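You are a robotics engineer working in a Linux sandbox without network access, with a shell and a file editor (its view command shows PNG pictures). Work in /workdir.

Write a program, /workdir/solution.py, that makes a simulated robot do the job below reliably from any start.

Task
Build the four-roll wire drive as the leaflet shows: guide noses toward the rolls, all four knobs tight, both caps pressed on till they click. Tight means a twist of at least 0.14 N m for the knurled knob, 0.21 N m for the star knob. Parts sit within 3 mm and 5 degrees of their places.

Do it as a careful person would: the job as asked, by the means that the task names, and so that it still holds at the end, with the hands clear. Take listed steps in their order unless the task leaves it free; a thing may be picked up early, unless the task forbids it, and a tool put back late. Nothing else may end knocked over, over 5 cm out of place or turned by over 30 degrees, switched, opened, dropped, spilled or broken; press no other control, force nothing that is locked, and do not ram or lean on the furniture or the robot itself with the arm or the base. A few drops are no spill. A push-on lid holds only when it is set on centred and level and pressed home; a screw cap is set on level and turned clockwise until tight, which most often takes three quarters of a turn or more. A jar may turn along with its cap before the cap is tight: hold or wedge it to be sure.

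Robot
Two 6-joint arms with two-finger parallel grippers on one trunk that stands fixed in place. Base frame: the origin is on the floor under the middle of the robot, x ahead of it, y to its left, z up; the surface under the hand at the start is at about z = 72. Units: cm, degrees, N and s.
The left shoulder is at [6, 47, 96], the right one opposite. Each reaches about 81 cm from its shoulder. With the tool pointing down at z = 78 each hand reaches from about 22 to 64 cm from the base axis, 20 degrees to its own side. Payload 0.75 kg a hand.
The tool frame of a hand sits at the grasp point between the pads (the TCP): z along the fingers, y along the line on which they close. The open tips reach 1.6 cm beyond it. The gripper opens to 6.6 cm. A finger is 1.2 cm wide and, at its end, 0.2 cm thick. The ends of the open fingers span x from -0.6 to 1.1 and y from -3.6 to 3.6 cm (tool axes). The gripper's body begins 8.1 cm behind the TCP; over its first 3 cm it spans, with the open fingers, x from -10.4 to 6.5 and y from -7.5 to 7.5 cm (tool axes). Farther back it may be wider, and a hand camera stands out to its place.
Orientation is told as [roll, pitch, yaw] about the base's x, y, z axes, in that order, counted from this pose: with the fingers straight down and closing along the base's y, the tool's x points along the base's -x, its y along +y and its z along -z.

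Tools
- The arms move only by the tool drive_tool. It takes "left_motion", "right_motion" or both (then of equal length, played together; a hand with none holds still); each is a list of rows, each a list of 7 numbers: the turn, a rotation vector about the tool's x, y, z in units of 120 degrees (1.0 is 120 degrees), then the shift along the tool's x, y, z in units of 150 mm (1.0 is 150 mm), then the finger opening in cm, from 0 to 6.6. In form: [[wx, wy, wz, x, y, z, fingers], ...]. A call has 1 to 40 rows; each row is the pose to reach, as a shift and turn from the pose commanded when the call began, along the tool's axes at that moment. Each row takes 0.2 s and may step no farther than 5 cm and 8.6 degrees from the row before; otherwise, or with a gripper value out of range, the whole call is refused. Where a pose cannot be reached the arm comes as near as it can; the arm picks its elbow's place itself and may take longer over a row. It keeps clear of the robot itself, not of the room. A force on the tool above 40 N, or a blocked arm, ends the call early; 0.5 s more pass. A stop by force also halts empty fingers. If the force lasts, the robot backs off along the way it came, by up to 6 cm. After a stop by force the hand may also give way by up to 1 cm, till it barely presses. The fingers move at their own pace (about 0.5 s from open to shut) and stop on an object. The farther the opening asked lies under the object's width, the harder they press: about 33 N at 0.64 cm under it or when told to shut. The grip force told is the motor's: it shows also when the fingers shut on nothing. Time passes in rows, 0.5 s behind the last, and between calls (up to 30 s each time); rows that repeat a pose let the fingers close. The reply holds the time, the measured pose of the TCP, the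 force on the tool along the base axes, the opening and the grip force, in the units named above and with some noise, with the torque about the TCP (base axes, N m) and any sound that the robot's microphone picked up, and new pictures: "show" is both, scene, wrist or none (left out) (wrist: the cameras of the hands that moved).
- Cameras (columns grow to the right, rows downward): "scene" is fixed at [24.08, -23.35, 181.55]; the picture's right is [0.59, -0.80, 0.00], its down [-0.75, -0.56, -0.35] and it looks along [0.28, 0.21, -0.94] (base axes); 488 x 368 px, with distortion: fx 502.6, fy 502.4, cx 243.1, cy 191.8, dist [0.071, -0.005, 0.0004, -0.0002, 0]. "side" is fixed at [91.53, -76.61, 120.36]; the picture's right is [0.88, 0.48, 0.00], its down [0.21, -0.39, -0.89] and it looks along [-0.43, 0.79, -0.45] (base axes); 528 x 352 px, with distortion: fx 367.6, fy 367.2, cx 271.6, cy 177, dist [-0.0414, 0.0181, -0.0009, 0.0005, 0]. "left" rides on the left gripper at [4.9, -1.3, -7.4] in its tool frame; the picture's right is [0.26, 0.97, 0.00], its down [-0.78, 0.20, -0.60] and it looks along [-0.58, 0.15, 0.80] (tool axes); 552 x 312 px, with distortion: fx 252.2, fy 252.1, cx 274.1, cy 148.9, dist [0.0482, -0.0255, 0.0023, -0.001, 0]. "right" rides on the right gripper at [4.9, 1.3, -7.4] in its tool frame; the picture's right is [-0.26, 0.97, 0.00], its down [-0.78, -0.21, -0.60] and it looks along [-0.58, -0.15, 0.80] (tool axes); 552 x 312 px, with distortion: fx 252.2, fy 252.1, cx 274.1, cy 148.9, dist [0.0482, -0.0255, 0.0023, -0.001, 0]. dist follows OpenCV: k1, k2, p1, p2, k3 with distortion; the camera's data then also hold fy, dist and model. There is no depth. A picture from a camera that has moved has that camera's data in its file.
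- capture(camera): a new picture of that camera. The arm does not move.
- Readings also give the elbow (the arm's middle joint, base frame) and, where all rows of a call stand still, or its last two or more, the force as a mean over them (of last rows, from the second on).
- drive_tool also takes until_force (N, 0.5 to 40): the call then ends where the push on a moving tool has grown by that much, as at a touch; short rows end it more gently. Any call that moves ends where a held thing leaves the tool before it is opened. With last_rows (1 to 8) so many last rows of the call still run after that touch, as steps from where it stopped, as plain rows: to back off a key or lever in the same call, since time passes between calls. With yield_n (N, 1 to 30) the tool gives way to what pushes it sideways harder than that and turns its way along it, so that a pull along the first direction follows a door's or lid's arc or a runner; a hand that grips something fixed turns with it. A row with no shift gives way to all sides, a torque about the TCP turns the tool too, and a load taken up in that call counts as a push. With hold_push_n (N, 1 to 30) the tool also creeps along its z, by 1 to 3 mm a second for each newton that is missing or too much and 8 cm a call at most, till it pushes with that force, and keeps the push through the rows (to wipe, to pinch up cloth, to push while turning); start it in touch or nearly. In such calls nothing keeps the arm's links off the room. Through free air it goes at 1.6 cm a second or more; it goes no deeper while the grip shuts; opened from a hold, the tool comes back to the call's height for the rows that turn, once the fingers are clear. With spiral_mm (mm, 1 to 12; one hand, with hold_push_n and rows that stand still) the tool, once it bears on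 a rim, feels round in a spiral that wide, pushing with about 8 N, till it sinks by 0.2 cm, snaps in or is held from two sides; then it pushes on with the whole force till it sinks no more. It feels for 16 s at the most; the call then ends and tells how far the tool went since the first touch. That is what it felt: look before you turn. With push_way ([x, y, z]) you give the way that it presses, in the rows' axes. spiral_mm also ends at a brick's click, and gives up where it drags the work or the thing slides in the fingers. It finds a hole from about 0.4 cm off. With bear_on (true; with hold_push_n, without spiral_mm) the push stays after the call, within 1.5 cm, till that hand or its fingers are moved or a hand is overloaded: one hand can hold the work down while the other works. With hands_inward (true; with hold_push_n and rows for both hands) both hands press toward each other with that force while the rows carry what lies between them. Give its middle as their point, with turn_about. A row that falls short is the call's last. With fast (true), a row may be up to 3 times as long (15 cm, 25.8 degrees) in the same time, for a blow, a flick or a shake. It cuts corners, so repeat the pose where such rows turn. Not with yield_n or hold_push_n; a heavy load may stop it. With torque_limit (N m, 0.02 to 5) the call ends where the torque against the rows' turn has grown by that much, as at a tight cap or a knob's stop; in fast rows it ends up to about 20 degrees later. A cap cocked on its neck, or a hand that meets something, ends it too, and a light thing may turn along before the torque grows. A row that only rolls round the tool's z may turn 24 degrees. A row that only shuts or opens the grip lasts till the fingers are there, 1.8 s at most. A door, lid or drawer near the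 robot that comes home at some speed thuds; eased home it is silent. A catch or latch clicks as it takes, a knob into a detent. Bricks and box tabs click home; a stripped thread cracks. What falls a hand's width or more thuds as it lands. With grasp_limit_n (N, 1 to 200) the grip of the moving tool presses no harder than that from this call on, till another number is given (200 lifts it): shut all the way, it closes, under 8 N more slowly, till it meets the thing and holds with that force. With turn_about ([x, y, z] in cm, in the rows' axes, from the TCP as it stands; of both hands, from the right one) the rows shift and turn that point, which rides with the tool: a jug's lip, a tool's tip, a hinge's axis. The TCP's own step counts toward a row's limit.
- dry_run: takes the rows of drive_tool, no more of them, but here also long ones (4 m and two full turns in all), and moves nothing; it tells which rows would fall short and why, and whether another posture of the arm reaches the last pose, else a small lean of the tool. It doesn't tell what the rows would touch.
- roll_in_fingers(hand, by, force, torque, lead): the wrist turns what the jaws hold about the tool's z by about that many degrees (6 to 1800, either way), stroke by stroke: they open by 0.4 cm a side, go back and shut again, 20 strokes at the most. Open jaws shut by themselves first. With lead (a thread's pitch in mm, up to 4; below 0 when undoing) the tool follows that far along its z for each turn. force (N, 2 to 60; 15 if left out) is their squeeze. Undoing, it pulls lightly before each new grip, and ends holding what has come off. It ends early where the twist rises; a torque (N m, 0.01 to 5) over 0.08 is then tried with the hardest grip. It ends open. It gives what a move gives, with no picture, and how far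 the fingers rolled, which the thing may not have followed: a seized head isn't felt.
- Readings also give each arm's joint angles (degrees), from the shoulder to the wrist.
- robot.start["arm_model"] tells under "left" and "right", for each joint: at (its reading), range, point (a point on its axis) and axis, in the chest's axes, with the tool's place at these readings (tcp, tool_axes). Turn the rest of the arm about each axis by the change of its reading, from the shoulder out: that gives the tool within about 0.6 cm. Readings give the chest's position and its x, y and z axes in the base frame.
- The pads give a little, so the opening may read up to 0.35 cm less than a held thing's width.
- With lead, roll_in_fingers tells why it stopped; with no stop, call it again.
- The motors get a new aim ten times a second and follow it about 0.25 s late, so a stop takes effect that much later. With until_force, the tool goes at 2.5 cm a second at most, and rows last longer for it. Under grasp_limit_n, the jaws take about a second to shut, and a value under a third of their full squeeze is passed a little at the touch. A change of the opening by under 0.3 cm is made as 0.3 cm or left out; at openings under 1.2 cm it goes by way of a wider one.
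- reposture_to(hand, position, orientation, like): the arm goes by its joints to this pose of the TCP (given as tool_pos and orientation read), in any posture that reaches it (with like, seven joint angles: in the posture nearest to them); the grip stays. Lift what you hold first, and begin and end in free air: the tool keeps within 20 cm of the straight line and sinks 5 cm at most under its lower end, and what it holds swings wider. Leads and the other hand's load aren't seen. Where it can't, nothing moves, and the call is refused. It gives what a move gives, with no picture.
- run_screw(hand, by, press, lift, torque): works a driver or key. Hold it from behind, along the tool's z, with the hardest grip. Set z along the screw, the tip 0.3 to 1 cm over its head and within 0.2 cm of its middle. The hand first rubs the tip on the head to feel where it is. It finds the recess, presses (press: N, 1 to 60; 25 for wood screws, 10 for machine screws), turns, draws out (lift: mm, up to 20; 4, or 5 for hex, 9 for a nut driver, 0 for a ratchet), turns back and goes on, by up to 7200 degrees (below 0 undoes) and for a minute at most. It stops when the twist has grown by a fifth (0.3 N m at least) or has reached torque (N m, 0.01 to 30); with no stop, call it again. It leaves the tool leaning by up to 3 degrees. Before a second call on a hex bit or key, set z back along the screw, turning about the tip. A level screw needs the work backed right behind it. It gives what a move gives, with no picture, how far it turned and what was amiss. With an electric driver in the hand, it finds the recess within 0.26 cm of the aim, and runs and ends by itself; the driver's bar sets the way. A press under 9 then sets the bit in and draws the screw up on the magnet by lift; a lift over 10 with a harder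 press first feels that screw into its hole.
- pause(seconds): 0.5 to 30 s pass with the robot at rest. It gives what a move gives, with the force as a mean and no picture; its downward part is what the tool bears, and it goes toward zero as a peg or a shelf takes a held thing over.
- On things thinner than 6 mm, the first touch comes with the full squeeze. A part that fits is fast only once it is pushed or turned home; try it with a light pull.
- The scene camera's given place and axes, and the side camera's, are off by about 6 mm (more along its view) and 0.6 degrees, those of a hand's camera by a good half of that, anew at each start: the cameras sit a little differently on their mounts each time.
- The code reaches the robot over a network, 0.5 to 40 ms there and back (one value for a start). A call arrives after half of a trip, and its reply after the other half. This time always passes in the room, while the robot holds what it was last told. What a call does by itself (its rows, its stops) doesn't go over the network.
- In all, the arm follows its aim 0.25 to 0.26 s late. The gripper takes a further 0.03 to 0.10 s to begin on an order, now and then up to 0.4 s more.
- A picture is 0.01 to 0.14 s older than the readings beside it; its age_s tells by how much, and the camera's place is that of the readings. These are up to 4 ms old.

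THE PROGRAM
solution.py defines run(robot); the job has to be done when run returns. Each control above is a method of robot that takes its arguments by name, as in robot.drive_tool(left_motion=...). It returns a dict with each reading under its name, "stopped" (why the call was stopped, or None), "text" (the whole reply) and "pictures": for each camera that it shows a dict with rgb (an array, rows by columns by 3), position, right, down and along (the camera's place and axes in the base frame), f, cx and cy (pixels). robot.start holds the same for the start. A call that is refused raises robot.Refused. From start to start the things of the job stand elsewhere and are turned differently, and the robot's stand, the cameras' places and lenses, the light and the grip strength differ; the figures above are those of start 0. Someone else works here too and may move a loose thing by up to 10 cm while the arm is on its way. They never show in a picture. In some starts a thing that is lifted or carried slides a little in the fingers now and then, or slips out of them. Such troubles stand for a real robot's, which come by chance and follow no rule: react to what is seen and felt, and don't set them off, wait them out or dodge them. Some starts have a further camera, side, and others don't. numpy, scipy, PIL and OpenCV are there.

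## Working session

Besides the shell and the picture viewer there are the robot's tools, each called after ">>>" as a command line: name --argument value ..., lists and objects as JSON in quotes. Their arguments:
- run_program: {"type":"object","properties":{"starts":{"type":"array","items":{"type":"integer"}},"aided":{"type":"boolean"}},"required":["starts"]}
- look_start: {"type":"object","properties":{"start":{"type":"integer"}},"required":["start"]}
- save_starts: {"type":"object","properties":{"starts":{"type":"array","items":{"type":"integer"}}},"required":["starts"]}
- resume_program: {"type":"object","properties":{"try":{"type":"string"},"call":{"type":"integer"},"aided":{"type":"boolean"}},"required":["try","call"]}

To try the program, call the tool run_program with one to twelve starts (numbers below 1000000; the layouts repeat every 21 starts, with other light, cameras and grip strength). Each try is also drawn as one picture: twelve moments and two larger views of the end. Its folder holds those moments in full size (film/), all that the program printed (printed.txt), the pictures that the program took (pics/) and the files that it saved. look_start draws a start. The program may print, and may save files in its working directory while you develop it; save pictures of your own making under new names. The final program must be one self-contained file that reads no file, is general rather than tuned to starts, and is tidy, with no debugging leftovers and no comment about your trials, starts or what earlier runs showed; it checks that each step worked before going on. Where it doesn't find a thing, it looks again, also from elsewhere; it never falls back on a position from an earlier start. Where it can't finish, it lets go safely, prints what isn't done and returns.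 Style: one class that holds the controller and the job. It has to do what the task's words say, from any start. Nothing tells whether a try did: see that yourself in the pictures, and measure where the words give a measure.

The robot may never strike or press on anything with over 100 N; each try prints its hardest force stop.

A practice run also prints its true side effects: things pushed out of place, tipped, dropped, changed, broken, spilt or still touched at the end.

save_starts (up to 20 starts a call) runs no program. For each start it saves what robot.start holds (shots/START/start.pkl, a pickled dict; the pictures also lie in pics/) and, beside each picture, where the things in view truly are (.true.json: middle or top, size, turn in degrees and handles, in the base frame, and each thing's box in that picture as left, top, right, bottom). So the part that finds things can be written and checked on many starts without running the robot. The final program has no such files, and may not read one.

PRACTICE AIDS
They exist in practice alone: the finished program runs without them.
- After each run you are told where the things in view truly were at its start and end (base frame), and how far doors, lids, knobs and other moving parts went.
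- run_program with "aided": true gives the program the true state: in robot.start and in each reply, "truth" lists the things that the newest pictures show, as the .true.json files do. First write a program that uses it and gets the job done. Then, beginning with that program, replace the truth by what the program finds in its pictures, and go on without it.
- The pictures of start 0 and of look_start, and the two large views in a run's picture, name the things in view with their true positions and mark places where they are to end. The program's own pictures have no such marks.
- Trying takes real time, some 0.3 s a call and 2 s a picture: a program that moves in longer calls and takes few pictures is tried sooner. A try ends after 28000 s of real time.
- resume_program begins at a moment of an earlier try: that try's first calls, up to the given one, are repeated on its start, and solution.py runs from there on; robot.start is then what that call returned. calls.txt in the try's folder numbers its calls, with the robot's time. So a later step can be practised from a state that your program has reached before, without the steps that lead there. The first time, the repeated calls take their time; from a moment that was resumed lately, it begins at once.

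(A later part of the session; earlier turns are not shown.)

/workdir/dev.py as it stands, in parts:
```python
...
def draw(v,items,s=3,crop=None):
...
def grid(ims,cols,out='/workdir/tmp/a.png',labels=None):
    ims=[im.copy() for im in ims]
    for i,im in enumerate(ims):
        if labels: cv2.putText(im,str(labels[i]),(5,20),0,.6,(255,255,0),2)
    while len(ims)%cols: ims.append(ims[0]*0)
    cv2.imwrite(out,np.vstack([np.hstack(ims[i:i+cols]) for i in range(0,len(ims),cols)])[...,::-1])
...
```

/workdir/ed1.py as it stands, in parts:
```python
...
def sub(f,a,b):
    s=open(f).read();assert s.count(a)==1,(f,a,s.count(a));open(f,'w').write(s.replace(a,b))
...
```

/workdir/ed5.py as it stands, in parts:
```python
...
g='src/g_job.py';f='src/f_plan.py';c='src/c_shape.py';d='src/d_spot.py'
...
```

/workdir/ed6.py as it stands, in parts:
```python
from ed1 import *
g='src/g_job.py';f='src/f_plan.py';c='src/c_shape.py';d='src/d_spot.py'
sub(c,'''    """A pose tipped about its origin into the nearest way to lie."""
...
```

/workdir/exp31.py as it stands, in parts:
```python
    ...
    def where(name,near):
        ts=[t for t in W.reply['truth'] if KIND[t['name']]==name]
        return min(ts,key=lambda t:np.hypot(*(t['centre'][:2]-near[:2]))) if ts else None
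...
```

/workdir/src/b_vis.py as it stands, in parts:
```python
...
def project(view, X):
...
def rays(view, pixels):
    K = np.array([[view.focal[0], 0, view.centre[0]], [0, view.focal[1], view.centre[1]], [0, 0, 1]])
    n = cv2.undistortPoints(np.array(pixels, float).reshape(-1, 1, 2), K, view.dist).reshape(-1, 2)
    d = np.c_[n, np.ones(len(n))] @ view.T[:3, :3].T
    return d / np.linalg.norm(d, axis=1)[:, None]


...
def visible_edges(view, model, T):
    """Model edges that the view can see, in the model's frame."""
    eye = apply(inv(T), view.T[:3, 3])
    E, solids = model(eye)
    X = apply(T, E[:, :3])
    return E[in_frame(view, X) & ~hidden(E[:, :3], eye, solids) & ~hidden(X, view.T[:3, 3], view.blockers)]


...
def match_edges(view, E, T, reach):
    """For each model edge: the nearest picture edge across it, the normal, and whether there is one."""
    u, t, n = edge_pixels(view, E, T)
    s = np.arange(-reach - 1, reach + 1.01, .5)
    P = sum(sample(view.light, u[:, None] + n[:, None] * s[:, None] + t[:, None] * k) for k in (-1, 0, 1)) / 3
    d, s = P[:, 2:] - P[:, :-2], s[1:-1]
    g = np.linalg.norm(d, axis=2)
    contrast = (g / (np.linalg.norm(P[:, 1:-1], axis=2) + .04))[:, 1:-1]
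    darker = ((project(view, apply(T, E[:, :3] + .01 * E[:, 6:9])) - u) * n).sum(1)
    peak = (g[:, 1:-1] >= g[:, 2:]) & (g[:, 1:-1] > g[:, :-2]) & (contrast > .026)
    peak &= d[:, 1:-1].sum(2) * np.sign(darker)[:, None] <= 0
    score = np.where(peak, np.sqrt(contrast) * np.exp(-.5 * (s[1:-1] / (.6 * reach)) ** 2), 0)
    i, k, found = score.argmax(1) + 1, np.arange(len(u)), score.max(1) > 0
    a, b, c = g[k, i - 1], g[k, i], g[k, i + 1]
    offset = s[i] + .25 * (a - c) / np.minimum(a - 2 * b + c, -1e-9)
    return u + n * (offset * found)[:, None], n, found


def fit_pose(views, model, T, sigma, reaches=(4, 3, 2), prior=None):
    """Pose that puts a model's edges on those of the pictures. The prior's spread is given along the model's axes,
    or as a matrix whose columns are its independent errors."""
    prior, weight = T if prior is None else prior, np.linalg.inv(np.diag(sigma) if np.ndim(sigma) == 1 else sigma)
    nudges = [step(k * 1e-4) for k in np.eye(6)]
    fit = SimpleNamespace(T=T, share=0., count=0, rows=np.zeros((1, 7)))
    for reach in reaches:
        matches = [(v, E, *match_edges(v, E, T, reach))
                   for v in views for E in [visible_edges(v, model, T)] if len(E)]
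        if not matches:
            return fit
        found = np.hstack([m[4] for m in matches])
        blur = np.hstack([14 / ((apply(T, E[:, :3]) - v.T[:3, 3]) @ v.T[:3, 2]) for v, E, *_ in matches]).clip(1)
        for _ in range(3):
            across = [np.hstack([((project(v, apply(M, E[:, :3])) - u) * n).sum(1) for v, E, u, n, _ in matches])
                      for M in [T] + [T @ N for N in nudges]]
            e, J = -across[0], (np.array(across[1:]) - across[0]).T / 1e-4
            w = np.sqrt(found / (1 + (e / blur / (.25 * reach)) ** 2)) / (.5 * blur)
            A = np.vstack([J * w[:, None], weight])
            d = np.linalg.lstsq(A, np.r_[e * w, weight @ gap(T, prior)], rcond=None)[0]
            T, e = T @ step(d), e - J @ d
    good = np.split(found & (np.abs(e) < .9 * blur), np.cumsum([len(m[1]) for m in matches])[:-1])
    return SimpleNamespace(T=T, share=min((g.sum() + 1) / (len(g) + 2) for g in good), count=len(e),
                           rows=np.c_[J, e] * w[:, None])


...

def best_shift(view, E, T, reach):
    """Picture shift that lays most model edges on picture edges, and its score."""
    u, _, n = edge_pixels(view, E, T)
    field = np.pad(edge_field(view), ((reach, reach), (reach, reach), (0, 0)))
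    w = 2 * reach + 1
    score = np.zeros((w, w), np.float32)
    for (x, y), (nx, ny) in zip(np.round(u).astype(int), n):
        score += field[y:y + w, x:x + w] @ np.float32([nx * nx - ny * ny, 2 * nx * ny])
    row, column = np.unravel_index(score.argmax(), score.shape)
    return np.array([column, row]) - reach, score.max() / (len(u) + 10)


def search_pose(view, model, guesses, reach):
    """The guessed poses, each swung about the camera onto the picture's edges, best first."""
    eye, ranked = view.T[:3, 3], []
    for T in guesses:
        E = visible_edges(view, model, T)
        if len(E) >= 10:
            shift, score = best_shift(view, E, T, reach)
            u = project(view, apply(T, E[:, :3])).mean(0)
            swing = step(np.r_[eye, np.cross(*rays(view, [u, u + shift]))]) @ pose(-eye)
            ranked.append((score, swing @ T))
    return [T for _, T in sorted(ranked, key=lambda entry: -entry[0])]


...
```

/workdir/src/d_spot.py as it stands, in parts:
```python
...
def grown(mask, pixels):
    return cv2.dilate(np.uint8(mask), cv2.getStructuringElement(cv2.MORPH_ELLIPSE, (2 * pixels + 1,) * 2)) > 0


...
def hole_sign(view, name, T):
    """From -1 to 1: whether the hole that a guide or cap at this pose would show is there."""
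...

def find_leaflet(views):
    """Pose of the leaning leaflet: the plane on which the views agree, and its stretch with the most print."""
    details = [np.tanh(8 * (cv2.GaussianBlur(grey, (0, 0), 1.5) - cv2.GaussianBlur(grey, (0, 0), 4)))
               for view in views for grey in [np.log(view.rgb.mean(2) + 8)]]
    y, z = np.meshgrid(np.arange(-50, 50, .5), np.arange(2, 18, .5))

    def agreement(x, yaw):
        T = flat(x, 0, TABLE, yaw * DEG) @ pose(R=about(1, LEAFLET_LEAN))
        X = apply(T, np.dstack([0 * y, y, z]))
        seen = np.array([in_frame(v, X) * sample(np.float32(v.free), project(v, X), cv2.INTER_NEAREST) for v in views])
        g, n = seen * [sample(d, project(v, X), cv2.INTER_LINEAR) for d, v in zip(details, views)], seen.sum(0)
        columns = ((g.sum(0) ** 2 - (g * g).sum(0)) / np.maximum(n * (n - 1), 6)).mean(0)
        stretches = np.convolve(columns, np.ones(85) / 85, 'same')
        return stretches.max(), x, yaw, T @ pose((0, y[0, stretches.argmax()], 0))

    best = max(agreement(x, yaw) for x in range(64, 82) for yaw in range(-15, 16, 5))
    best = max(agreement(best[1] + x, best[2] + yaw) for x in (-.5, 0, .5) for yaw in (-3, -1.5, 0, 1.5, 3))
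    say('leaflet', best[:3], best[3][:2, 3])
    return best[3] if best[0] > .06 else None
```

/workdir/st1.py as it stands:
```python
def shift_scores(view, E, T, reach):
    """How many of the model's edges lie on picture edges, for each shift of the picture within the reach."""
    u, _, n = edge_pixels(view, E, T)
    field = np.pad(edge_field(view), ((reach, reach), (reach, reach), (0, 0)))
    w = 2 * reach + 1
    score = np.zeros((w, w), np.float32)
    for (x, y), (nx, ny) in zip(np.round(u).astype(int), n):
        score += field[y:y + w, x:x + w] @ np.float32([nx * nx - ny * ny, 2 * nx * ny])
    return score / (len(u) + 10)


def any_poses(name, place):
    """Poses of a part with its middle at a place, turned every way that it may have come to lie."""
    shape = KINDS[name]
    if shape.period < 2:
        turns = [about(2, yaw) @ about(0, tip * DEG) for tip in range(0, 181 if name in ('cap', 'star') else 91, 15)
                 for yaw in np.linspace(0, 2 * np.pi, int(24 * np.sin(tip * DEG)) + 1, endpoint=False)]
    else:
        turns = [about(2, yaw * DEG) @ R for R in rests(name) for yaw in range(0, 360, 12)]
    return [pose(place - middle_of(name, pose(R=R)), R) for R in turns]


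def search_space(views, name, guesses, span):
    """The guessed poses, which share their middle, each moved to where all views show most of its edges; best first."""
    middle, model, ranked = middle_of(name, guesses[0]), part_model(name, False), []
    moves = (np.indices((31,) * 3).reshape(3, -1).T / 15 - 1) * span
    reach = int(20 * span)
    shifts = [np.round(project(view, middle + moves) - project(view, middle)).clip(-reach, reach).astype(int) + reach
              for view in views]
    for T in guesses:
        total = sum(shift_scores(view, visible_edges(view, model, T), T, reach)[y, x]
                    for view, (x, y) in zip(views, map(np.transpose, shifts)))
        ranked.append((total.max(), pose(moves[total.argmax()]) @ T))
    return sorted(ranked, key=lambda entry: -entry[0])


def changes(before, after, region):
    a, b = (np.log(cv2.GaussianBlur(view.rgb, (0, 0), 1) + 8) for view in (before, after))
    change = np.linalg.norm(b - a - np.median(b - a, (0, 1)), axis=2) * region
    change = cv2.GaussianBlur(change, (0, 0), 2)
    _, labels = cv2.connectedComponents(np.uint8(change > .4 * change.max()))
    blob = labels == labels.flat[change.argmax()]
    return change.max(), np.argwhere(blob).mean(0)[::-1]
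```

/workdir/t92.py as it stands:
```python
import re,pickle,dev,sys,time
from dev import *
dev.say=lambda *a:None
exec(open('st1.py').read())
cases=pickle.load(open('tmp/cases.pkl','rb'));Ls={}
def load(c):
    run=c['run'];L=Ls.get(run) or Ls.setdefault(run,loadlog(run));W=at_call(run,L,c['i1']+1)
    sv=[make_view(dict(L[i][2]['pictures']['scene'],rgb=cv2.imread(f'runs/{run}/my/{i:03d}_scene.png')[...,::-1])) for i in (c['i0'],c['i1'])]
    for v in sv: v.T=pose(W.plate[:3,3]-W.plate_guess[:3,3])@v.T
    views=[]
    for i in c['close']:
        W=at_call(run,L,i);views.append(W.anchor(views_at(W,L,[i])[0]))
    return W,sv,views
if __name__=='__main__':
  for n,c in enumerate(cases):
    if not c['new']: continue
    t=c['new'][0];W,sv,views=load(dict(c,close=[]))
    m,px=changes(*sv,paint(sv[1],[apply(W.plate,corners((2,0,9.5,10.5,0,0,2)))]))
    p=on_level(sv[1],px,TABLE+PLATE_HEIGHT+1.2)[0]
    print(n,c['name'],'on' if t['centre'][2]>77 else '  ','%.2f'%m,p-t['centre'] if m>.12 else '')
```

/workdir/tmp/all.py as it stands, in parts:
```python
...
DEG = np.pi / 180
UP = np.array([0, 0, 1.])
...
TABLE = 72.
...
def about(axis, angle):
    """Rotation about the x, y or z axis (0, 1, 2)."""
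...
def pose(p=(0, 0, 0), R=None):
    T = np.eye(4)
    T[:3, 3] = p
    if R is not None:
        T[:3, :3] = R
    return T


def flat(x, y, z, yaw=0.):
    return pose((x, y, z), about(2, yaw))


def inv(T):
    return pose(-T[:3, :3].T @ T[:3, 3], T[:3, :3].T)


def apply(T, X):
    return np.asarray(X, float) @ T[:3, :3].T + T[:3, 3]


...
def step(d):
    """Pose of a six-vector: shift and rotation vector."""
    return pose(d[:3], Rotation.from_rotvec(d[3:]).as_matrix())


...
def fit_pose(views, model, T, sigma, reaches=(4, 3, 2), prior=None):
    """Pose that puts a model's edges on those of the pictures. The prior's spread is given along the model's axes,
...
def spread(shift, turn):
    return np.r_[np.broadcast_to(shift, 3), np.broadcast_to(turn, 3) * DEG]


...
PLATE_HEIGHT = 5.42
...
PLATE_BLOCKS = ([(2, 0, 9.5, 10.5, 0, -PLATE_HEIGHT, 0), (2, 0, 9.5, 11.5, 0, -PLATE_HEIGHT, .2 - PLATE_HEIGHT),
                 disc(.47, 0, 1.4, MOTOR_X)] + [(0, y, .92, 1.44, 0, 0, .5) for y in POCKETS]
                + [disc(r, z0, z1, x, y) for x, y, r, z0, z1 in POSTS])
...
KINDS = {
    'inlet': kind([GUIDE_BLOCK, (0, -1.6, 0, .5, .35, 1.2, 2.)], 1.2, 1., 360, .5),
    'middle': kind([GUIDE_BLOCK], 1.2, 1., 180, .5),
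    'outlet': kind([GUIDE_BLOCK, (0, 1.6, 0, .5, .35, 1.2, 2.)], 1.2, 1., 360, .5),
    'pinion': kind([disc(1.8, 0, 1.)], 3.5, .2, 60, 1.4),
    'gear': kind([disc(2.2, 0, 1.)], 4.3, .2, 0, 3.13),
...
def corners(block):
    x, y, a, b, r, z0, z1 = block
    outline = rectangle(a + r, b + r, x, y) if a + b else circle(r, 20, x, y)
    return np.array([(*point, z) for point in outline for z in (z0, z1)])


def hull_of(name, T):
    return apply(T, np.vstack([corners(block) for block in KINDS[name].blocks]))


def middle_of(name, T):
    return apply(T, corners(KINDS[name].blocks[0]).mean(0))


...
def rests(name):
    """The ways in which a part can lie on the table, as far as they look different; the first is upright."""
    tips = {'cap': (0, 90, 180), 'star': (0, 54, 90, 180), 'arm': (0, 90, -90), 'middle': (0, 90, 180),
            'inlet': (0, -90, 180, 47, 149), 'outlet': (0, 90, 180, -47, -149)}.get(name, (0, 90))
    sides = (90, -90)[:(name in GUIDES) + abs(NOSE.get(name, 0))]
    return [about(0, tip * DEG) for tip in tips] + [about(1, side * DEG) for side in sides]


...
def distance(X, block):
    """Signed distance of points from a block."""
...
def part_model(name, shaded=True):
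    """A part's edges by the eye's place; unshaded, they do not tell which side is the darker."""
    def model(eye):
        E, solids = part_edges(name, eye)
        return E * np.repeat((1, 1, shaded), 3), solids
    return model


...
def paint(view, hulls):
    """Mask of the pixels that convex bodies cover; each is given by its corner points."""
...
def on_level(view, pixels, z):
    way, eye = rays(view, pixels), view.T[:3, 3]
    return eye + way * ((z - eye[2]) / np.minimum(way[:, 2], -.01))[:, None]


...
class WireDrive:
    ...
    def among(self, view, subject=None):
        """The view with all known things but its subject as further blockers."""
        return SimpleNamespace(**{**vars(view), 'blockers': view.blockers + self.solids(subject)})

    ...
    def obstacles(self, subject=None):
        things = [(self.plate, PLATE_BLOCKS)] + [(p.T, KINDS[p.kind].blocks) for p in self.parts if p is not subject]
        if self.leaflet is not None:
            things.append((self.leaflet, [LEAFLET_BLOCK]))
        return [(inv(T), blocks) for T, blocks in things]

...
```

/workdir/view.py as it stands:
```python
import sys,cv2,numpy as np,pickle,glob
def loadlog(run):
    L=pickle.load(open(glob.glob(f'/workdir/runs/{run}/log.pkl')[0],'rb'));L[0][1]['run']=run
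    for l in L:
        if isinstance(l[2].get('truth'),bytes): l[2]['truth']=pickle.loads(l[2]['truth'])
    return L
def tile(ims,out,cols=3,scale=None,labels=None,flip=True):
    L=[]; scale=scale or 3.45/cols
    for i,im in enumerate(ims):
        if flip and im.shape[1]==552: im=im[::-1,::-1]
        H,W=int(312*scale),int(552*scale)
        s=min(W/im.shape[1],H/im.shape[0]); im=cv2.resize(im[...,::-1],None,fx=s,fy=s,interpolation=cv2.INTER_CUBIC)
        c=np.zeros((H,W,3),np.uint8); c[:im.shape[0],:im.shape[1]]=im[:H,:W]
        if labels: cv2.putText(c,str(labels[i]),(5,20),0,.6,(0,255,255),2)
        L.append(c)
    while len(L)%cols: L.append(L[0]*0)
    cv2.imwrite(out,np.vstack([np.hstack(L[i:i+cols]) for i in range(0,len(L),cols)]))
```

```bash
cd /workdir && cat >> st1.py <<'E'


def fit_stray(views, name, place):
    ranked = search_space(views, name, any_poses(name, place), 2.5)[:6]
    ranked = [T for _, T in ranked]
    starts = [T for _, T in search_space(views, name, any_poses(name, middle_of(name, ranked[0])), 1.2)[:6]]
    model = part_model(name, False)
    fits = [fit_pose(views, model, T, spread(.5, 12), (6, 4, 3, 2)) for T in starts + ranked[:3]]
    for fit in fits:
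        fit.shares = np.array([fit_pose([v], model, fit.T, spread(.02, .2), (2,)).share for v in views])
        fit.score = fit.shares.mean()
    return sorted(fits, key=lambda f: -f.score)
E
cat > t93.py <<'E'
from t92 import *
import multiprocessing as mp
def centre(name,T): 
    h=hull_of(name,np.eye(4));return apply(T,(h.max(0)+h.min(0))/2)
def one(n):
    c=cases[n];t=c['new'][0];W,sv,views=load(c);name=c['name'];t0=time.time()
    m,px=changes(*sv,paint(sv[1],[apply(W.plate,corners((2,0,9.5,10.5,0,0,2)))]))
    p=on_level(sv[1],px,TABLE+PLATE_HEIGHT+1.2)[0];part=SimpleNamespace()
    vs=[W.among(v,part) for v in views]
    fits=fit_stray(vs,name,p);f=fits[0]
    e=centre(name,f.T)-t['centre'];tilt=np.degrees(np.arccos(np.clip(f.T[2,2],-1,1)))
    print(n,name,'err',e,'tilt %.0f/%d'%(tilt,t['tilt']),f.shares,'%.2f'%f.score,'BAD'*int(np.abs(e).max()>.35),'%.0fs'%(time.time()-t0),flush=True)
    return n,[draw(v,[(part_model(name),f.T,(0,255,0))],1,(np.array(t['centre']),80)) for v in vs]
if __name__=='__main__':
    ns=[int(a) for a in sys.argv[1:]] or [n for n,c in enumerate(cases) if c['new'] and c['new'][0]['centre'][2]>77 and c['close']]
    with mp.Pool(2) as P: out=P.map(one,ns,1)
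    grid([im for n,ims in out for im in ims],12,labels=[n for n,ims in out for im in ims])
E
OMP_NUM_THREADS=1 OPENBLAS_NUM_THREADS=1 python t93.py
```

```text
2 middle err [ 0.17 -0.48 -0.09] tilt 179/0 [0.95 0.80 0.93 0.84] 0.88 BAD 3s
3 outlet err [ 0.12 -0.52 -0.09] tilt 1/0 [0.57 0.81 0.81 0.89] 0.77 BAD 5s
6 pinion err [ 0.14 -0.60 -0.08] tilt 12/13 [0.93 0.92 0.86 0.64] 0.84 BAD 3s
8 gear err [ 0.15 -0.55 -0.06] tilt 0/0 [0.86 0.87 0.86 0.85] 0.86 BAD 3s
9 drive err [ 0.18 -0.48 -0.07] tilt 0/0 [0.89 0.91 0.95 0.86] 0.90 BAD 3s
10 arm err [ 0.62  0.33 -0.10] tilt 90/90 [0.66 0.80 0.93 0.95] 0.83 BAD 4s
12 press err [ 0.64  0.34 -0.10] tilt 9/11 [0.91 0.94 0.92 0.92] 0.92 BAD 2s
11 star err [ 0.62  0.32 -0.07] tilt 0/0 [0.89 0.90 0.90 0.95] 0.91 BAD 8s
14 press err [ 0.68  0.33 -0.14] tilt 35/36 [0.96 0.95 0.95 0.92] 0.95 BAD 3s
16 cap err [-1.35 -0.06 -0.22] tilt 96/86 [0.00 0.62 0.40 0.50] 0.38 BAD 4s
17 star err [-2.86  0.81 -0.58] tilt 40/57 [0.44 0.70 0.52 0.54] 0.55 BAD 8s
20 press err [-0.46  0.43 -0.08] tilt 56/125 [0.91 0.92 0.58 0.75] 0.79 BAD 3s
19 star err [-0.40  3.40  0.06] tilt 51/62 [0.88 0.69 0.63 0.69] 0.72 BAD 7s
22 cap err [-0.49  0.48 -0.27] tilt 180/0 [0.95 0.94 0.93 0.85] 0.92 BAD 4s
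25 drive err [ 0.22  0.51 -0.09] tilt 1/180 [0.90 0.88 0.92 0.83] 0.88 BAD 3s
28 knurl err [ 0.24  0.51 -0.08] tilt 1/0 [0.97 0.97 0.98 0.91] 0.96 BAD 3s
26 drive err [ 0.18  0.47 -0.08] tilt 0/0 [0.97 0.97 0.91 0.79] 0.91 BAD 3s
29 arm err [ 0.20  0.51 -0.10] tilt 0/0 [0.93 0.96 0.91 0.99] 0.95 BAD 3s
30 arm err [ 0.20  0.53 -0.10] tilt 0/0 [0.88 0.95 0.97 0.98] 0.94 BAD 3s
35 middle err [-0.29 -0.09 -0.09] tilt 178/0 [0.95 0.89 0.89 0.96] 0.92  3s
36 outlet err [-0.32 -0.11 -0.08] tilt 1/0 [0.82 0.96 0.67 0.88] 0.83  5s
37 pinion err [-0.30 -0.12 -0.07] tilt 1/180 [0.81 0.82 0.76 0.82] 0.80  3s
38 gear err [-0.29 -0.06 -0.12] tilt 90/90 [0.68 0.94 0.97 0.48] 0.77  3s
42 middle err [ 0.44  0.20 -0.09] tilt 109/69 [0.80 0.81 0.84 0.97] 0.86 BAD 3s
41 inlet err [ 0.41  0.19 -0.10] tilt 89/90 [0.77 0.75 0.76 0.89] 0.80 BAD 5s
45 gear err [ 0.46  0.16 -0.02] tilt 10/9 [0.81 0.81 0.86 0.89] 0.84 BAD 3s
46 gear err [ 0.48  0.22 -0.07] tilt 14/14 [0.83 0.85 0.88 0.83] 0.85 BAD 3s
47 drive err [ 0.45  0.15 -0.04] tilt 13/13 [0.81 0.91 0.94 0.84] 0.87 BAD 3s
50 knurl err [ 0.36  0.11 -0.09] tilt 1/0 [0.92 0.86 0.94 0.80] 0.88 BAD 2s
52 pinion err [-0.12  0.09 -0.06] tilt 1/0 [0.81 0.74 0.76 0.90] 0.80  3s
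51 outlet err [-0.06  0.05 -0.09] tilt 180/180 [0.95 0.85 0.77 0.69] 0.82  5s
53 gear err [-0.13  0.06 -0.06] tilt 1/180 [0.96 0.87 0.90 0.78] 0.88  3s
54 gear err [-0.17  0.06 -0.12] tilt 31/32 [0.88 0.85 0.69 0.75] 0.79  3s
55 drive err [-0.14  0.11 -0.08] tilt 1/180 [0.92 0.88 0.94 0.91] 0.91  3s
56 drive err [-0.11  0.09 -0.08] tilt 1/0 [0.95 0.91 0.91 0.93] 0.92  3s
57 knurl err [-0.09  0.05 -0.08] tilt 1/180 [0.95 0.89 0.79 0.86] 0.88  3s
59 gear err [ 0.45 -0.20 -0.08] tilt 88/90 [0.84 0.86 0.82 0.57] 0.77 BAD 3s
60 gear err [ 0.50 -0.18 -0.05] tilt 0/0 [0.89 0.83 0.84 0.87] 0.86 BAD 3s
69 middle err [ 0.06 -0.24 -0.08] tilt 90/90 [0.89 0.84 0.73 0.86] 0.83  3s
71 pinion err [-0.01 -0.24 -0.10] tilt 28/28 [0.68 0.82 0.75 0.88] 0.78  3s
73 gear err [-0.03 -0.21 -0.07] tilt 1/0 [0.82 0.75 0.88 0.75] 0.80  3s
74 gear err [ 0.03 -0.21 -0.05] tilt 0/0 [0.79 0.91 0.81 0.93] 0.86  3s
75 drive err [ 0.02 -0.26 -0.11] tilt 10/11 [0.87 0.96 0.97 0.84] 0.91  3s
76 drive err [ 0.02 -0.22 -0.07] tilt 0/0 [0.70 0.95 0.94 0.79] 0.84  3s
```

```bash
cd /workdir && sed -i 's/,1,(np.array(t\[.centre.\]),80))/,2,(np.array(t["centre"]),160))/; s/for im in ims\],12,/for im in ims],4,/' t93.py && OMP_NUM_THREADS=1 OPENBLAS_NUM_THREADS=1 python t93.py 16 17 19 22
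```

```text
16 cap err [-1.35 -0.06 -0.22] tilt 96/86 [0.00 0.62 0.40 0.50] 0.38 BAD 3s
17 star err [-2.86  0.81 -0.58] tilt 40/57 [0.44 0.70 0.52 0.54] 0.55 BAD 7s
19 star err [-0.40  3.40  0.06] tilt 51/62 [0.88 0.69 0.63 0.69] 0.72 BAD 7s
22 cap err [-0.49  0.48 -0.27] tilt 180/0 [0.95 0.94 0.93 0.85] 0.92 BAD 4s
```

View /workdir/tmp/a.png

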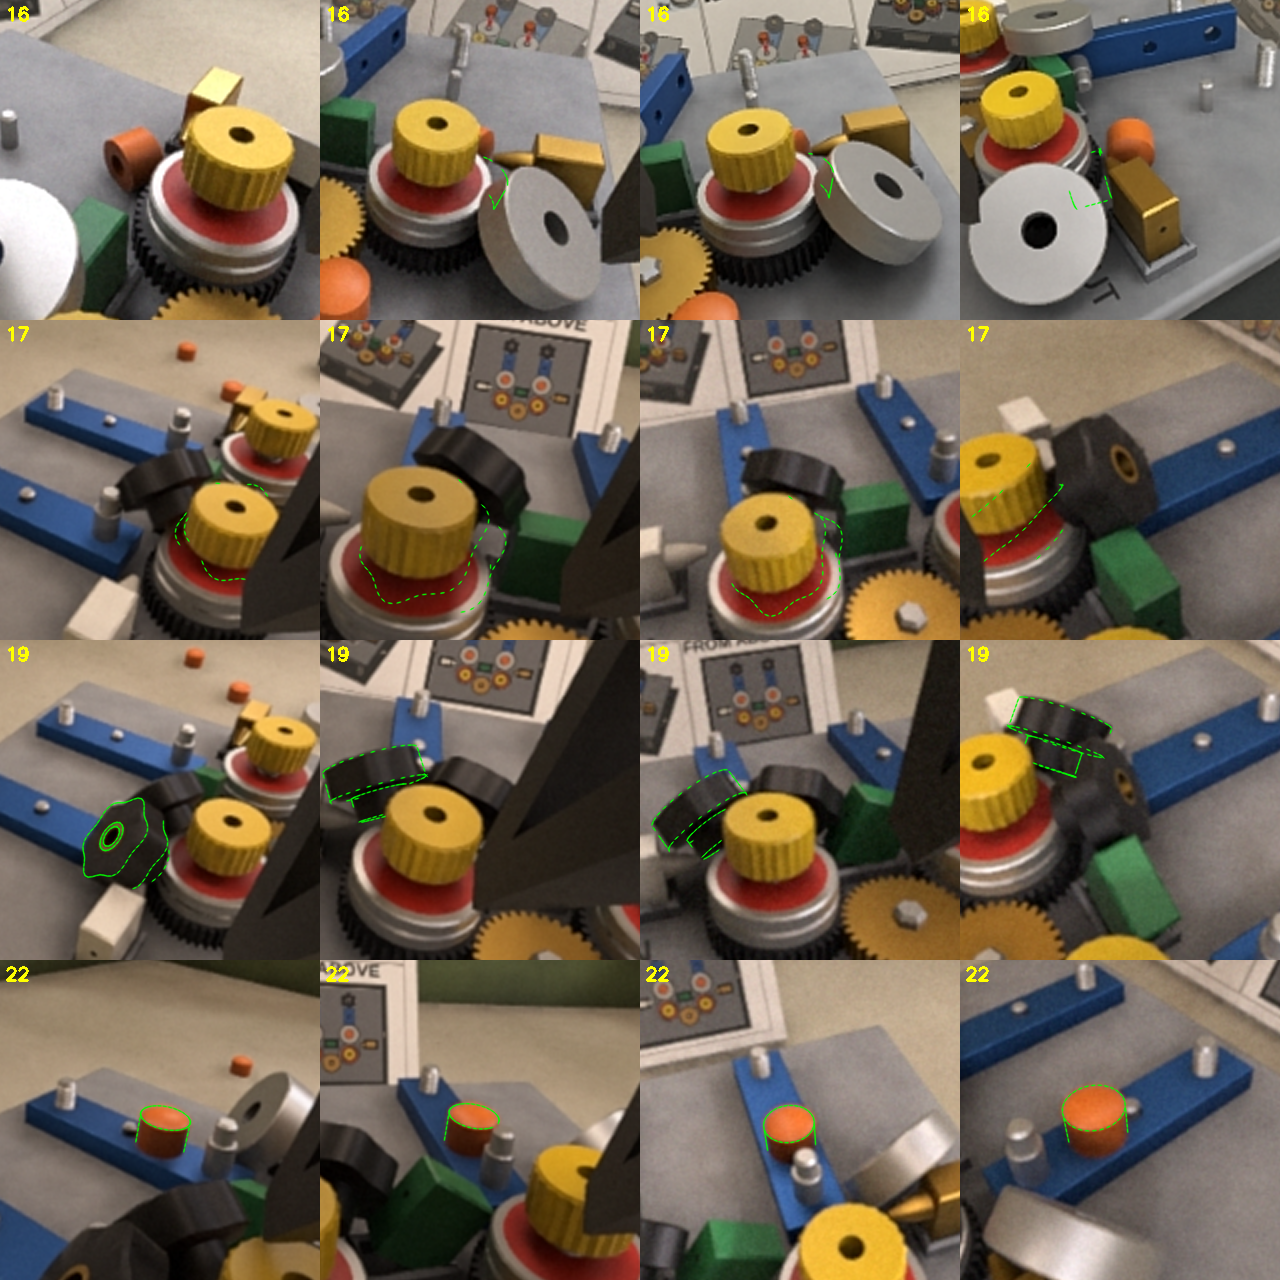

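```bash
cd /workdir && cp -r src old/src_028 && cat ed1.py && cat > ed7.py <<'E'
from ed1 import *
sub('b_vis.py','''def best_shift(view, E, T, reach):
    """Picture shift that lays most model edges on picture edges, and its score."""''','''def shift_scores(view, E, T, reach):
    """How well the model's edges lie on picture edges, for each shift of the picture within the reach."""''')
sub('b_vis.py','''    row, column = np.unravel_index(score.argmax(), score.shape)
    return np.array([column, row]) - reach, score.max() / (len(u) + 10)
''','''    return score / (len(u) + 10)


def peak(image):
    return np.array(np.unravel_index(image.argmax(), image.shape)[::-1])
''')
sub('b_vis.py','''            shift, score = best_shift(view, E, T, reach)
            u = project(view, apply(T, E[:, :3])).mean(0)
            swing = step(np.r_[eye, np.cross(*rays(view, [u, u + shift]))]) @ pose(-eye)
            ranked.append((score, swing @ T))
''','''            scores, u = shift_scores(view, E, T, reach), project(view, apply(T, E[:, :3])).mean(0)
            swing = step(np.r_[eye, np.cross(*rays(view, [u, u + peak(scores) - reach]))]) @ pose(-eye)
            ranked.append((scores.max(), swing @ T))
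''')
sub('b_vis.py','''    peak = (g[:, 1:-1] >= g[:, 2:]) & (g[:, 1:-1] > g[:, :-2]) & (contrast > .026)
    peak &= d[:, 1:-1].sum(2) * np.sign(darker)[:, None] <= 0
    score = np.where(peak, np''','''    crest = (g[:, 1:-1] >= g[:, 2:]) & (g[:, 1:-1] > g[:, :-2]) & (contrast > .026)
    crest &= d[:, 1:-1].sum(2) * np.sign(darker)[:, None] <= 0
    score = np.where(crest, np''')
sub('b_vis.py','''fit = SimpleNamespace(T=T, share=0., count=0, rows=np.zeros((1, 7)))''','''fit = SimpleNamespace(T=T, share=0., overall=0., count=0, rows=np.zeros((1, 7)))''')
sub('b_vis.py','''    return SimpleNamespace(T=T, share=min((g.sum() + 1) / (len(g) + 2) for g in good), count=len(e),
                           rows=np.c_[J, e] * w[:, None])''','''    return SimpleNamespace(T=T, share=min((g.sum() + 1) / (len(g) + 2) for g in good), count=len(e),
                           overall=sum(map(np.sum, good)) / (len(e) + 20), rows=np.c_[J, e] * w[:, None])''')
sub('d_spot.py','''def find_leaflet(views):''','''def any_poses(name, place):
    """Poses of a part with its middle at a place, turned every way in which it may have come to lie."""
    if KINDS[name].period < 2:
        turns = [about(2, yaw) @ about(0, tip * DEG) @ about(2, spin * DEG)
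                 for tip in range(0, 181 if name in ('cap', 'star') else 91, 15)
                 for yaw in np.linspace(0, 2 * np.pi, int(24 * np.sin(tip * DEG)) + 1, endpoint=False)
                 for spin in ((0, 20, 40) if name == 'star' else (0,))]
    else:
        turns = [about(2, yaw * DEG) @ R for R in rests(name) for yaw in range(0, 360, 12)]
    return [pose(place - middle_of(name, pose(R=R)), R) for R in turns]


def search_space(views, name, place, span, obstacles):
    """The poses of a part in the free space around a place that lay most of its edges on those of all views."""
    X, reach, ranked = place + (np.indices((31,) * 3).reshape(3, -1).T / 15 - 1) * span, int(20 * span), []
    room = np.min([distance(apply(frame, X), blocks[0]) for frame, blocks in obstacles] + [X[:, 2] - TABLE], 0)
    X = X[room >= min(room.max(), .35)]
    shifts = [np.round(project(view, X) - project(view, place)).clip(-reach, reach).astype(int).T + reach
              for view in views]
    for T in any_poses(name, place):
        total = sum(shift_scores(view, visible_edges(view, part_model(name, False), T), T, reach)[y, x]
                    for view, (x, y) in zip(views, shifts))
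        ranked.append((total.max(), pose(X[total.argmax()] - place) @ T))
    return [T for _, T in sorted(ranked, key=lambda entry: -entry[0])[:8]]


def fit_stray(views, name, places, obstacles):
    """Fit a part that lies in any way near one of the places, on or against other things."""
    starts = []
    for place in places:
        starts += search_space(views, name, place, 2.5, obstacles)
        starts += search_space(views, name, middle_of(name, starts[-8]), 1.2, obstacles)
    fits = [fit_pose(views, part_model(name, False), T, spread(.5, 12), (6, 4, 3, 2)) for T in starts]
    return max(fits, key=lambda fit: fit.overall + .1 * np.mean([hole_sign(view, name, fit.T) for view in views]))


def changes(before, after):
    """The middle pixels of the patches in which two pictures of a fixed camera differ, the strongest first."""
    a, b = (np.log(cv2.GaussianBlur(view.rgb, (0, 0), 1) + 8) for view in (before, after))
    change = cv2.GaussianBlur(np.linalg.norm(b - a - np.median(b - a, (0, 1)), axis=2), (0, 0), 2)
    while change.max() > .25:
        labels = cv2.connectedComponents(np.uint8(change > .4 * change.max()))[1]
        patch = labels == labels.flat[change.argmax()]
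        yield np.argwhere(patch).mean(0)[::-1]
        change[grown(patch, 5)] = 0


def find_leaflet(views):''')
E
python ed7.py && cat > t93.py <<'E'
from t92 import load,cases
import dev,sys,time
from dev import *
import multiprocessing as mp
def centre(name,T): 
    h=hull_of(name,np.eye(4));return apply(T,(h.max(0)+h.min(0))/2)
def one(n):
    c=cases[n];W,sv,views=load(c);name=c['name'];t0=time.time();t=(c['new'] or [dict(centre=[0,0,0],tilt=-1)])[0]
    px=list(changes(*sv));pl=[[on_level(sv[1],p,z)[0] for z in (TABLE+PLATE_HEIGHT+1.2,TABLE+1)] for p in px]
    d=[distance(apply(inv(W.plate),p[0]-2*UP),PLATE_BLOCKS[0]) for p in pl]
    if not d or min(d)>5 or not views: print(n,name,'no blob/views',np.array(d),apply(inv(W.plate),t['centre']));return n,[]
    k=int(np.argmin(d));part=SimpleNamespace();vs=[W.among(v,part) for v in views]
    places=pl[k][:1] if d[k]<-2 else pl[k]
    f=fit_stray(vs,name,places,W.obstacles())
    e=centre(name,f.T)-t['centre'];tilt=np.degrees(np.arccos(np.clip(f.T[2,2],-1,1)))
    print(n,name,np.array(d).round(1),'err',e,'tilt %.0f/%d'%(tilt,t['tilt']),'%.2f'%f.overall,'BAD'*int(np.abs(e).max()>.75),'%.0fs'%(time.time()-t0),flush=True)
    pickle.dump(f.T,open(f'tmp/stray{n}.pkl','wb'))
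    return n,[draw(v,[(part_model(name),f.T,(0,255,0))],2,(centre(name,f.T),160)) for v in vs]
if __name__=='__main__':
    ns=[int(a) for a in sys.argv[1:]] or range(len(cases))
    with mp.Pool(2) as P: out=P.map(one,ns,1)
    grid([im for n,ims in out for im in ims],4,labels=[n for n,ims in out for im in ims])
E
sed -i "/exec(open('st1.py')/d" t92.py; OMP_NUM_THREADS=1 OPENBLAS_NUM_THREADS=1 python t93.py
```

```text
import re
def sub(f,a,b):
    s=open(f).read();assert s.count(a)==1,(f,a,s.count(a));open(f,'w').write(s.replace(a,b))
def between(f,a,b,new):
    s=open(f).read();i=s.index(a);j=s.index(b,i);open(f,'w').write(s[:i]+new+s[j:])Traceback (most recent call last):
  File "/workdir/ed7.py", line 2, in <module>
    sub('b_vis.py','''def best_shift(view, E, T, reach):
    ~~~^^^^^^^^^^^^^^^^^^^^^^^^^^^^^^^^^^^^^^^^^^^^^^^^^
        """Picture shift that lays most model edges on picture edges, and its score."""''','''def shift_scores(view, E, T, reach):
        ^^^^^^^^^^^^^^^^^^^^^^^^^^^^^^^^^^^^^^^^^^^^^^^^^^^^^^^^^^^^^^^^^^^^^^^^^^^^^^^^^^^^^^^^^^^^^^^^^^^^^^^^^^^^^^^^^^^^^^^^^^
        """How well the model's edges lie on picture edges, for each shift of the picture within the reach."""''')
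        ^^^^^^^^^^^^^^^^^^^^^^^^^^^^^^^^^^^^^^^^^^^^^^^^^^^^^^^^^^^^^^^^^^^^^^^^^^^^^^^^^^^^^^^^^^^^^^^^^^^^^^^^^^
  File "/workdir/ed1.py", line 3, in sub
    s=open(f).read();assert s.count(a)==1,(f,a,s.count(a));open(f,'w').write(s.replace(a,b))
      ~~~~^^^
FileNotFoundError: [Errno 2] No such file or directory: 'b_vis.py'
multiprocessing.pool.RemoteTraceback: 
"""
Traceback (most recent call last):
  File "/workdir/t93.py", line 7, in one
    m,px=changes(*sv,paint(sv[1],[apply(W.plate,corners((2,0,9.5,10.5,0,0,2)))]))
         ^^^^^^^
NameError: name 'changes' is not defined
"""

The above exception was the direct cause of the following exception:

Traceback (most recent call last):
  File "/workdir/t93.py", line 16, in <module>
    with mp.Pool(2) as P: out=P.map(one,ns,1)
                              ~~~~~^^^^^^^^^^
NameError: name 'changes' is not defined
```

```bash
cd /workdir/src && PYTHONPATH=.. python ../ed7.py && cd .. && cat > t93.py <<'E'
from t92 import load,cases
import dev,sys,time
from dev import *
import multiprocessing as mp
def centre(name,T): 
    h=hull_of(name,np.eye(4));return apply(T,(h.max(0)+h.min(0))/2)
def one(n):
    c=cases[n];W,sv,views=load(c);name=c['name'];t0=time.time();t=(c['new'] or [dict(centre=[0,0,0],tilt=-1)])[0]
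    px=list(changes(*sv));pl=[[on_level(sv[1],p,z)[0] for z in (TABLE+PLATE_HEIGHT+1.2,TABLE+1)] for p in px]
    d=[distance(apply(inv(W.plate),p[0]-2*UP),PLATE_BLOCKS[0]) for p in pl]
    if not d or min(d)>5 or not views: print(n,name,'no blob/views',np.array(d).round(),apply(inv(W.plate),t['centre']).round());return n,[]
    k=int(np.argmin(d));part=SimpleNamespace();vs=[W.among(v,part) for v in views]
    places=pl[k][:1] if d[k]<-.7 else pl[k]
    f=fit_stray(vs,name,places,W.obstacles())
    e=centre(name,f.T)-t['centre'];tilt=np.degrees(np.arccos(np.clip(f.T[2,2],-1,1)))
    print(n,name,np.array(d).round(1),'err',e,'tilt %.0f/%d'%(tilt,t['tilt']),'%.2f'%f.overall,'BAD'*int(np.abs(e).max()>.75),'%.0fs'%(time.time()-t0),flush=True)
    pickle.dump(f.T,open(f'tmp/stray{n}.pkl','wb'))
    return n,[draw(v,[(part_model(name),f.T,(0,255,0))],2,(centre(name,f.T),160)) for v in vs]
if __name__=='__main__':
    ns=[int(a) for a in sys.argv[1:]] or range(len(cases))
    with mp.Pool(2) as P: out=P.map(one,ns,1)
    grid([im for n,ims in out for im in ims],4,labels=[n for n,ims in out for im in ims])
E
OMP_NUM_THREADS=1 OPENBLAS_NUM_THREADS=1 python t93.py | sort -n | sed 's/  */ /g'
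```

```text
0 inlet no blob/views [44.00 51.00 25.00 20.00 53.00] [-3.00 10.00 -4.00]
1 inlet [29.00 49.50 24.40 25.70 22.20 50.20 52.40 61.20 11.60 1.10 22.90 26.70 28.20 25.10 57.10 52.30] err [ 0.15 -0.58 -0.04] tilt 91/90 0.75 11s
2 middle [47.00 -0.80 17.40 52.60 24.50 60.10 52.00] err [ 0.17 -0.48 -0.05] tilt 1/0 0.82 3s
3 outlet [47.20 11.50 -0.80 52.80 60.60 52.50] err [ 0.13 -0.51 -0.09] tilt 1/0 0.69 5s
4 pinion no blob/views [12.00 6.00 24.00 29.00 27.00 24.00 23.00] [-12.00 4.00 -5.00]
5 pinion no blob/views [ 6.00 19.00 25.00 24.00 24.00 26.00 28.00] [-26.00 2.00 -5.00]
6 pinion [-0.80 19.10 28.90 26.40 22.10] err [ 0.15 -0.61 -0.09] tilt 12/13 0.80 3s
7 gear [ 4.50 28.60 0.20 24.20 24.40 52.40 60.30 25.00] err [-0.47 1.25 0.08] tilt 92/180 0.53 BAD 6s
8 gear [ 6.80 -0.80 28.70 25.00 23.20 24.50 26.50 53.50] err [ 0.15 -0.55 -0.06] tilt 0/0 0.88 3s
9 drive [12.30 -0.30 24.80 27.10 24.40 23.40 27.10 13.40] err [ 0.18 -0.48 -0.07] tilt 0/0 0.86 6s
10 arm [ 4.80 -0.80 46.90 47.10 56.10 44.10] err [ 0.62 0.33 -0.10] tilt 90/90 0.79 4s
11 star [12.90 -0.80 47.00 47.20] err [ 0.62 0.32 -0.07] tilt 0/0 0.88 20s
12 press [-0.80 6.70 55.80 50.00] err [ 0.64 0.34 -0.10] tilt 10/11 0.87 3s
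13 press no blob/views [47.00 12.00 9.00 56.00] [-18.00 -14.00 -5.00]
14 press [ 3.50 -0.80 46.90 -0.80 8.50] err [ 0.69 0.33 -0.14] tilt 35/36 0.88 3s
15 cap [10.90 47.00 -0.80 47.00] err [48.72 4.16 78.09] tilt 1/-1 0.83 BAD 4s
16 cap [18.00 -0.80] err [ 0.74 0.48 -0.14] tilt 94/86 0.78 3s
17 star [-0.80 9.00 57.00 44.90] err [-0.50 0.41 -0.10] tilt 56/57 0.73 19s
18 star no blob/views [23.00 13.00 21.00] [-53.00 4.00 -77.00]
19 star [13.00 -0.80 -0.80 66.30 51.00 58.70 57.20 45.70 62.10 50.80 50.70 -0.80] err [-0.40 3.40 0.06] tilt 51/62 0.69 BAD 19s
20 press [-0.80 13.20] err [-0.58 0.80 0.01] tilt 52/125 0.69 BAD 3s
21 press [-0.80 13.70 -0.80 50.30] err [126.77 94.20 77.43] tilt 61/90 0.71 BAD 3s
22 cap [-0.80 13.80] err [-0.49 0.48 -0.09] tilt 0/0 0.79 4s
23 cap no blob/views [18.00 2.00 67.00] [-53.00 4.00 -77.00]
24 cap [-0.80 1.60 -0.80] err [57.83 -7.74 78.93] tilt 179/-1 0.77 BAD 4s
25 drive [14.90 -0.80 36.90 30.50 29.90 36.20 30.90 37.30 31.30 32.70 38.50 39.90 29.00 15.70 42.40 38.30 39.30] err [ 0.22 0.51 -0.09] tilt 1/180 0.85 3s
26 drive [10.50 -0.80 29.00 36.30 32.30 39.90 39.90 34.20 29.30 -0.80 33.00 39.70 10.60 32.90 31.80] err [ 0.17 0.47 -0.08] tilt 0/0 0.86 3s
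27 knurl [ 8.90 1.40 38.10 30.30 29.80 37.20 31.00 32.90 34.40 39.50 31.90 37.60 29.00 40.60] err [ 0.15 0.57 -0.03] tilt 0/0 0.81 6s
28 knurl [20.30 -0.80 29.00 40.00 32.10 35.40 29.40 31.40 39.70 33.40 37.50 39.70 32.90 31.80 39.90 38.10 40.00] err [ 0.24 0.51 -0.08] tilt 1/0 0.89 3s
29 arm [ 7.30 -0.80 43.20 37.40 32.00 29.10 36.70 35.80 28.90 32.20 39.60 44.40 39.90 36.90] err [ 0.20 0.51 -0.10] tilt 0/0 0.91 4s
30 arm [11.20 -0.80 42.60 37.40 -0.80 30.90 39.60 36.10 38.10 39.90] err [ 0.20 0.53 -0.10] tilt 0/0 0.90 4s
31 star no blob/views [ 7.00 13.00 30.00 38.00 42.00 44.00 38.00 36.00 39.00 32.00 40.00] [ -2.00 -19.00 -4.00]
32 star [-0.80 6.60 14.70 17.70 41.60 28.90 31.30 35.50 34.80 31.90 37.20 39.30 26.20 39.80 31.60 33.00 28.90 37.40 40.60] err [33.68 14.33 6.07] tilt 147/0 0.62 BAD 19s
33 inlet no blob/views [21.00 2.00 32.00] [ 1.00 14.00 -4.00]
34 inlet [49.40 44.80 2.50 21.80 47.70] err [-0.29 -0.06 -0.11] tilt 179/180 0.77 11s
35 middle [45.00 22.50 47.10 -0.80] err [-0.29 -0.09 -0.05] tilt 2/0 0.86 3s
36 outlet [21.20 44.90 -0.80 49.30 47.40] err [-0.32 -0.11 -0.08] tilt 1/0 0.79 5s
37 pinion [ 6.30 -0.80] err [-0.31 -0.12 -0.06] tilt 0/180 0.76 3s
38 gear [-0.80 5.60 49.80 46.10 45.30 2.20 -0.80 51.50] err [-0.29 -0.06 -0.12] tilt 90/90 0.73 3s
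39 gear [-0.80 5.00 -0.80 50.20 46.40 45.40 51.20 -0.80] err [63.88 1.21 79.58] tilt 90/-1 0.79 BAD 3s
40 drive [ 1.20 14.40 2.30 45.30 46.30 13.50] err [63.61 8.24 73.89] tilt 89/-1 0.73 BAD 6s
41 inlet [69.70 47.20 62.30 56.80 -0.80 58.70 48.80 23.80 64.50 55.30 55.10 17.20 60.90] err [ 0.41 0.19 -0.10] tilt 89/90 0.75 5s
42 middle [47.10 53.20 19.20 -0.80 56.40 49.40 52.60 22.20] err [ 0.46 0.24 -0.08] tilt 70/69 0.76 3s
43 outlet no blob/views [47.00 18.00 53.00 11.00 49.00 56.00 53.00 56.00] [-17.00 9.00 -5.00]
44 gear no blob/views [6.00 9.00] [ 3.00 22.00 -5.00]
45 gear [ 9.20 -0.80 22.80] err [ 0.46 0.16 -0.03] tilt 9/9 0.83 3s
46 gear [-0.80 1.90 23.00 -0.80] err [ 0.48 0.22 -0.08] tilt 13/14 0.82 3s
47 drive [12.70 -0.80 -0.80 22.90 -0.80 49.10 53.90 67.20 -0.80 10.90] err [ 0.45 0.15 -0.05] tilt 13/13 0.84 3s
48 drive no blob/views [12.00 14.00 23.00 13.00 52.00 47.00 11.00 60.00] [-4.00 25.00 -5.00]
49 drive [ 1.30 12.40 22.60 69.10 0.50 26.00 63.50 53.70 50.50 10.70 55.90] err [ 0.44 0.21 -0.05] tilt 7/6 0.66 6s
50 knurl [-0.80 12.60 67.40 50.40 23.10 56.80 56.30 61.40 62.90 52.80] err [ 0.37 0.11 -0.09] tilt 1/0 0.74 3s
51 outlet [14.30 -0.80 33.60 27.70 30.80] err [-0.10 0.04 -0.09] tilt 179/180 0.71 5s
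52 pinion [-0.80 3.60 33.80 27.00 30.10 31.80] err [-0.12 0.09 -0.07] tilt 1/0 0.73 3s
53 gear [ 7.10 -0.80 26.90 33.50 30.50 30.30] err [-0.13 0.06 -0.06] tilt 1/180 0.87 3s
54 gear [-0.80 3.90 33.80 26.70 -0.80] err [-0.17 0.06 -0.12] tilt 31/32 0.77 3s
55 drive [11.50 -0.80 33.40 26.90 10.30 30.50] err [-0.14 0.11 -0.08] tilt 1/180 0.88 3s
56 drive [ 0.50 12.30 -0.80 27.80 32.40 12.30] err [-0.11 0.09 -0.08] tilt 1/0 0.88 3s
57 knurl [27.70 -0.80 33.60 27.30 30.60] err [-0.09 0.05 -0.08] tilt 1/180 0.82 3s
58 gear no blob/views [14.00 3.00 41.00 57.00 48.00 45.00 35.00] [-2.00 26.00 -4.00]
59 gear [14.40 -0.80 44.50] err [ 0.47 -0.22 -0.11] tilt 90/90 0.69 3s
60 gear [ 4.10 -0.80] err [ 0.50 -0.18 -0.06] tilt 0/0 0.85 3s
61 drive no blob/views [15.00 11.00 44.00] [-19.00 9.00 -5.00]
62 drive no blob/views [11.00 11.00 42.00 48.00 57.00] [-19.00 5.00 -5.00]
63 drive [-0.80 10.60 44.50] err [117.47 -31.70 77.76] tilt 92/90 0.54 BAD 3s
64 knurl no blob/views [31.00] [-53.00 24.00 -76.00]
65 knurl no blob/views [16.00 36.00 34.00] [-44.00 12.00 -72.00]
66 inlet no blob/views [38.00 3.00 45.00 50.00 40.00 44.00 38.00 49.00 59.00 47.00 20.00 45.00 47.00] [-9.00 14.00 -5.00]
67 inlet no blob/views [ 2.00 3.00 62.00 49.00 38.00 47.00 52.00 43.00] [ 0.00 13.00 -4.00]
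68 middle no blob/views [37.00 19.00 4.00 43.00 43.00 53.00 49.00 45.00 38.00 48.00 51.00 61.00] [-13.00 -7.00 -5.00]
69 middle [48.60 45.20 54.40 4.40 36.80 -0.80 44.30] err [ 0.09 -0.23 -0.08] tilt 90/90 0.77 3s
70 outlet [54.50 48.70 45.20 0.80 15.20 38.50 44.60 62.60 43.40 37.70 48.00] err [ 0.05 -0.25 -0.09] tilt 101/102 0.71 11s
71 pinion [-0.80 5.60] err [-0.01 -0.24 -0.09] tilt 29/28 0.74 3s
72 gear no blob/views [ 7.00 3.00 46.00 62.00 50.00 57.00 52.00] [ 1.00 16.00 -5.00]
73 gear [ 4.60 -0.80 36.40 43.00 62.90] err [-0.03 -0.22 -0.07] tilt 1/0 0.75 3s
74 gear [ 7.60 -0.80 45.50 36.40 49.00 59.50 48.30 52.40] err [ 0.03 -0.21 -0.05] tilt 0/0 0.87 3s
75 drive [11.90 -0.80 61.70 36.60 43.40 41.60 41.00] err [ 0.02 -0.26 -0.11] tilt 10/11 0.86 3s
76 drive [14.80 -0.80 36.70 43.60 41.50] err [ 0.02 -0.22 -0.07] tilt 0/0 0.81 3s
77 knurl no blob/views [23.00 22.00 47.00] [-37.00 16.00 -72.00]
78 knurl no blob/views [21.00 6.00 22.00] [-8.00 18.00 -4.00]
79 knurl no blob/views [ 6.00 47.00 23.00] [-214.00 -119.00 -77.00]
```

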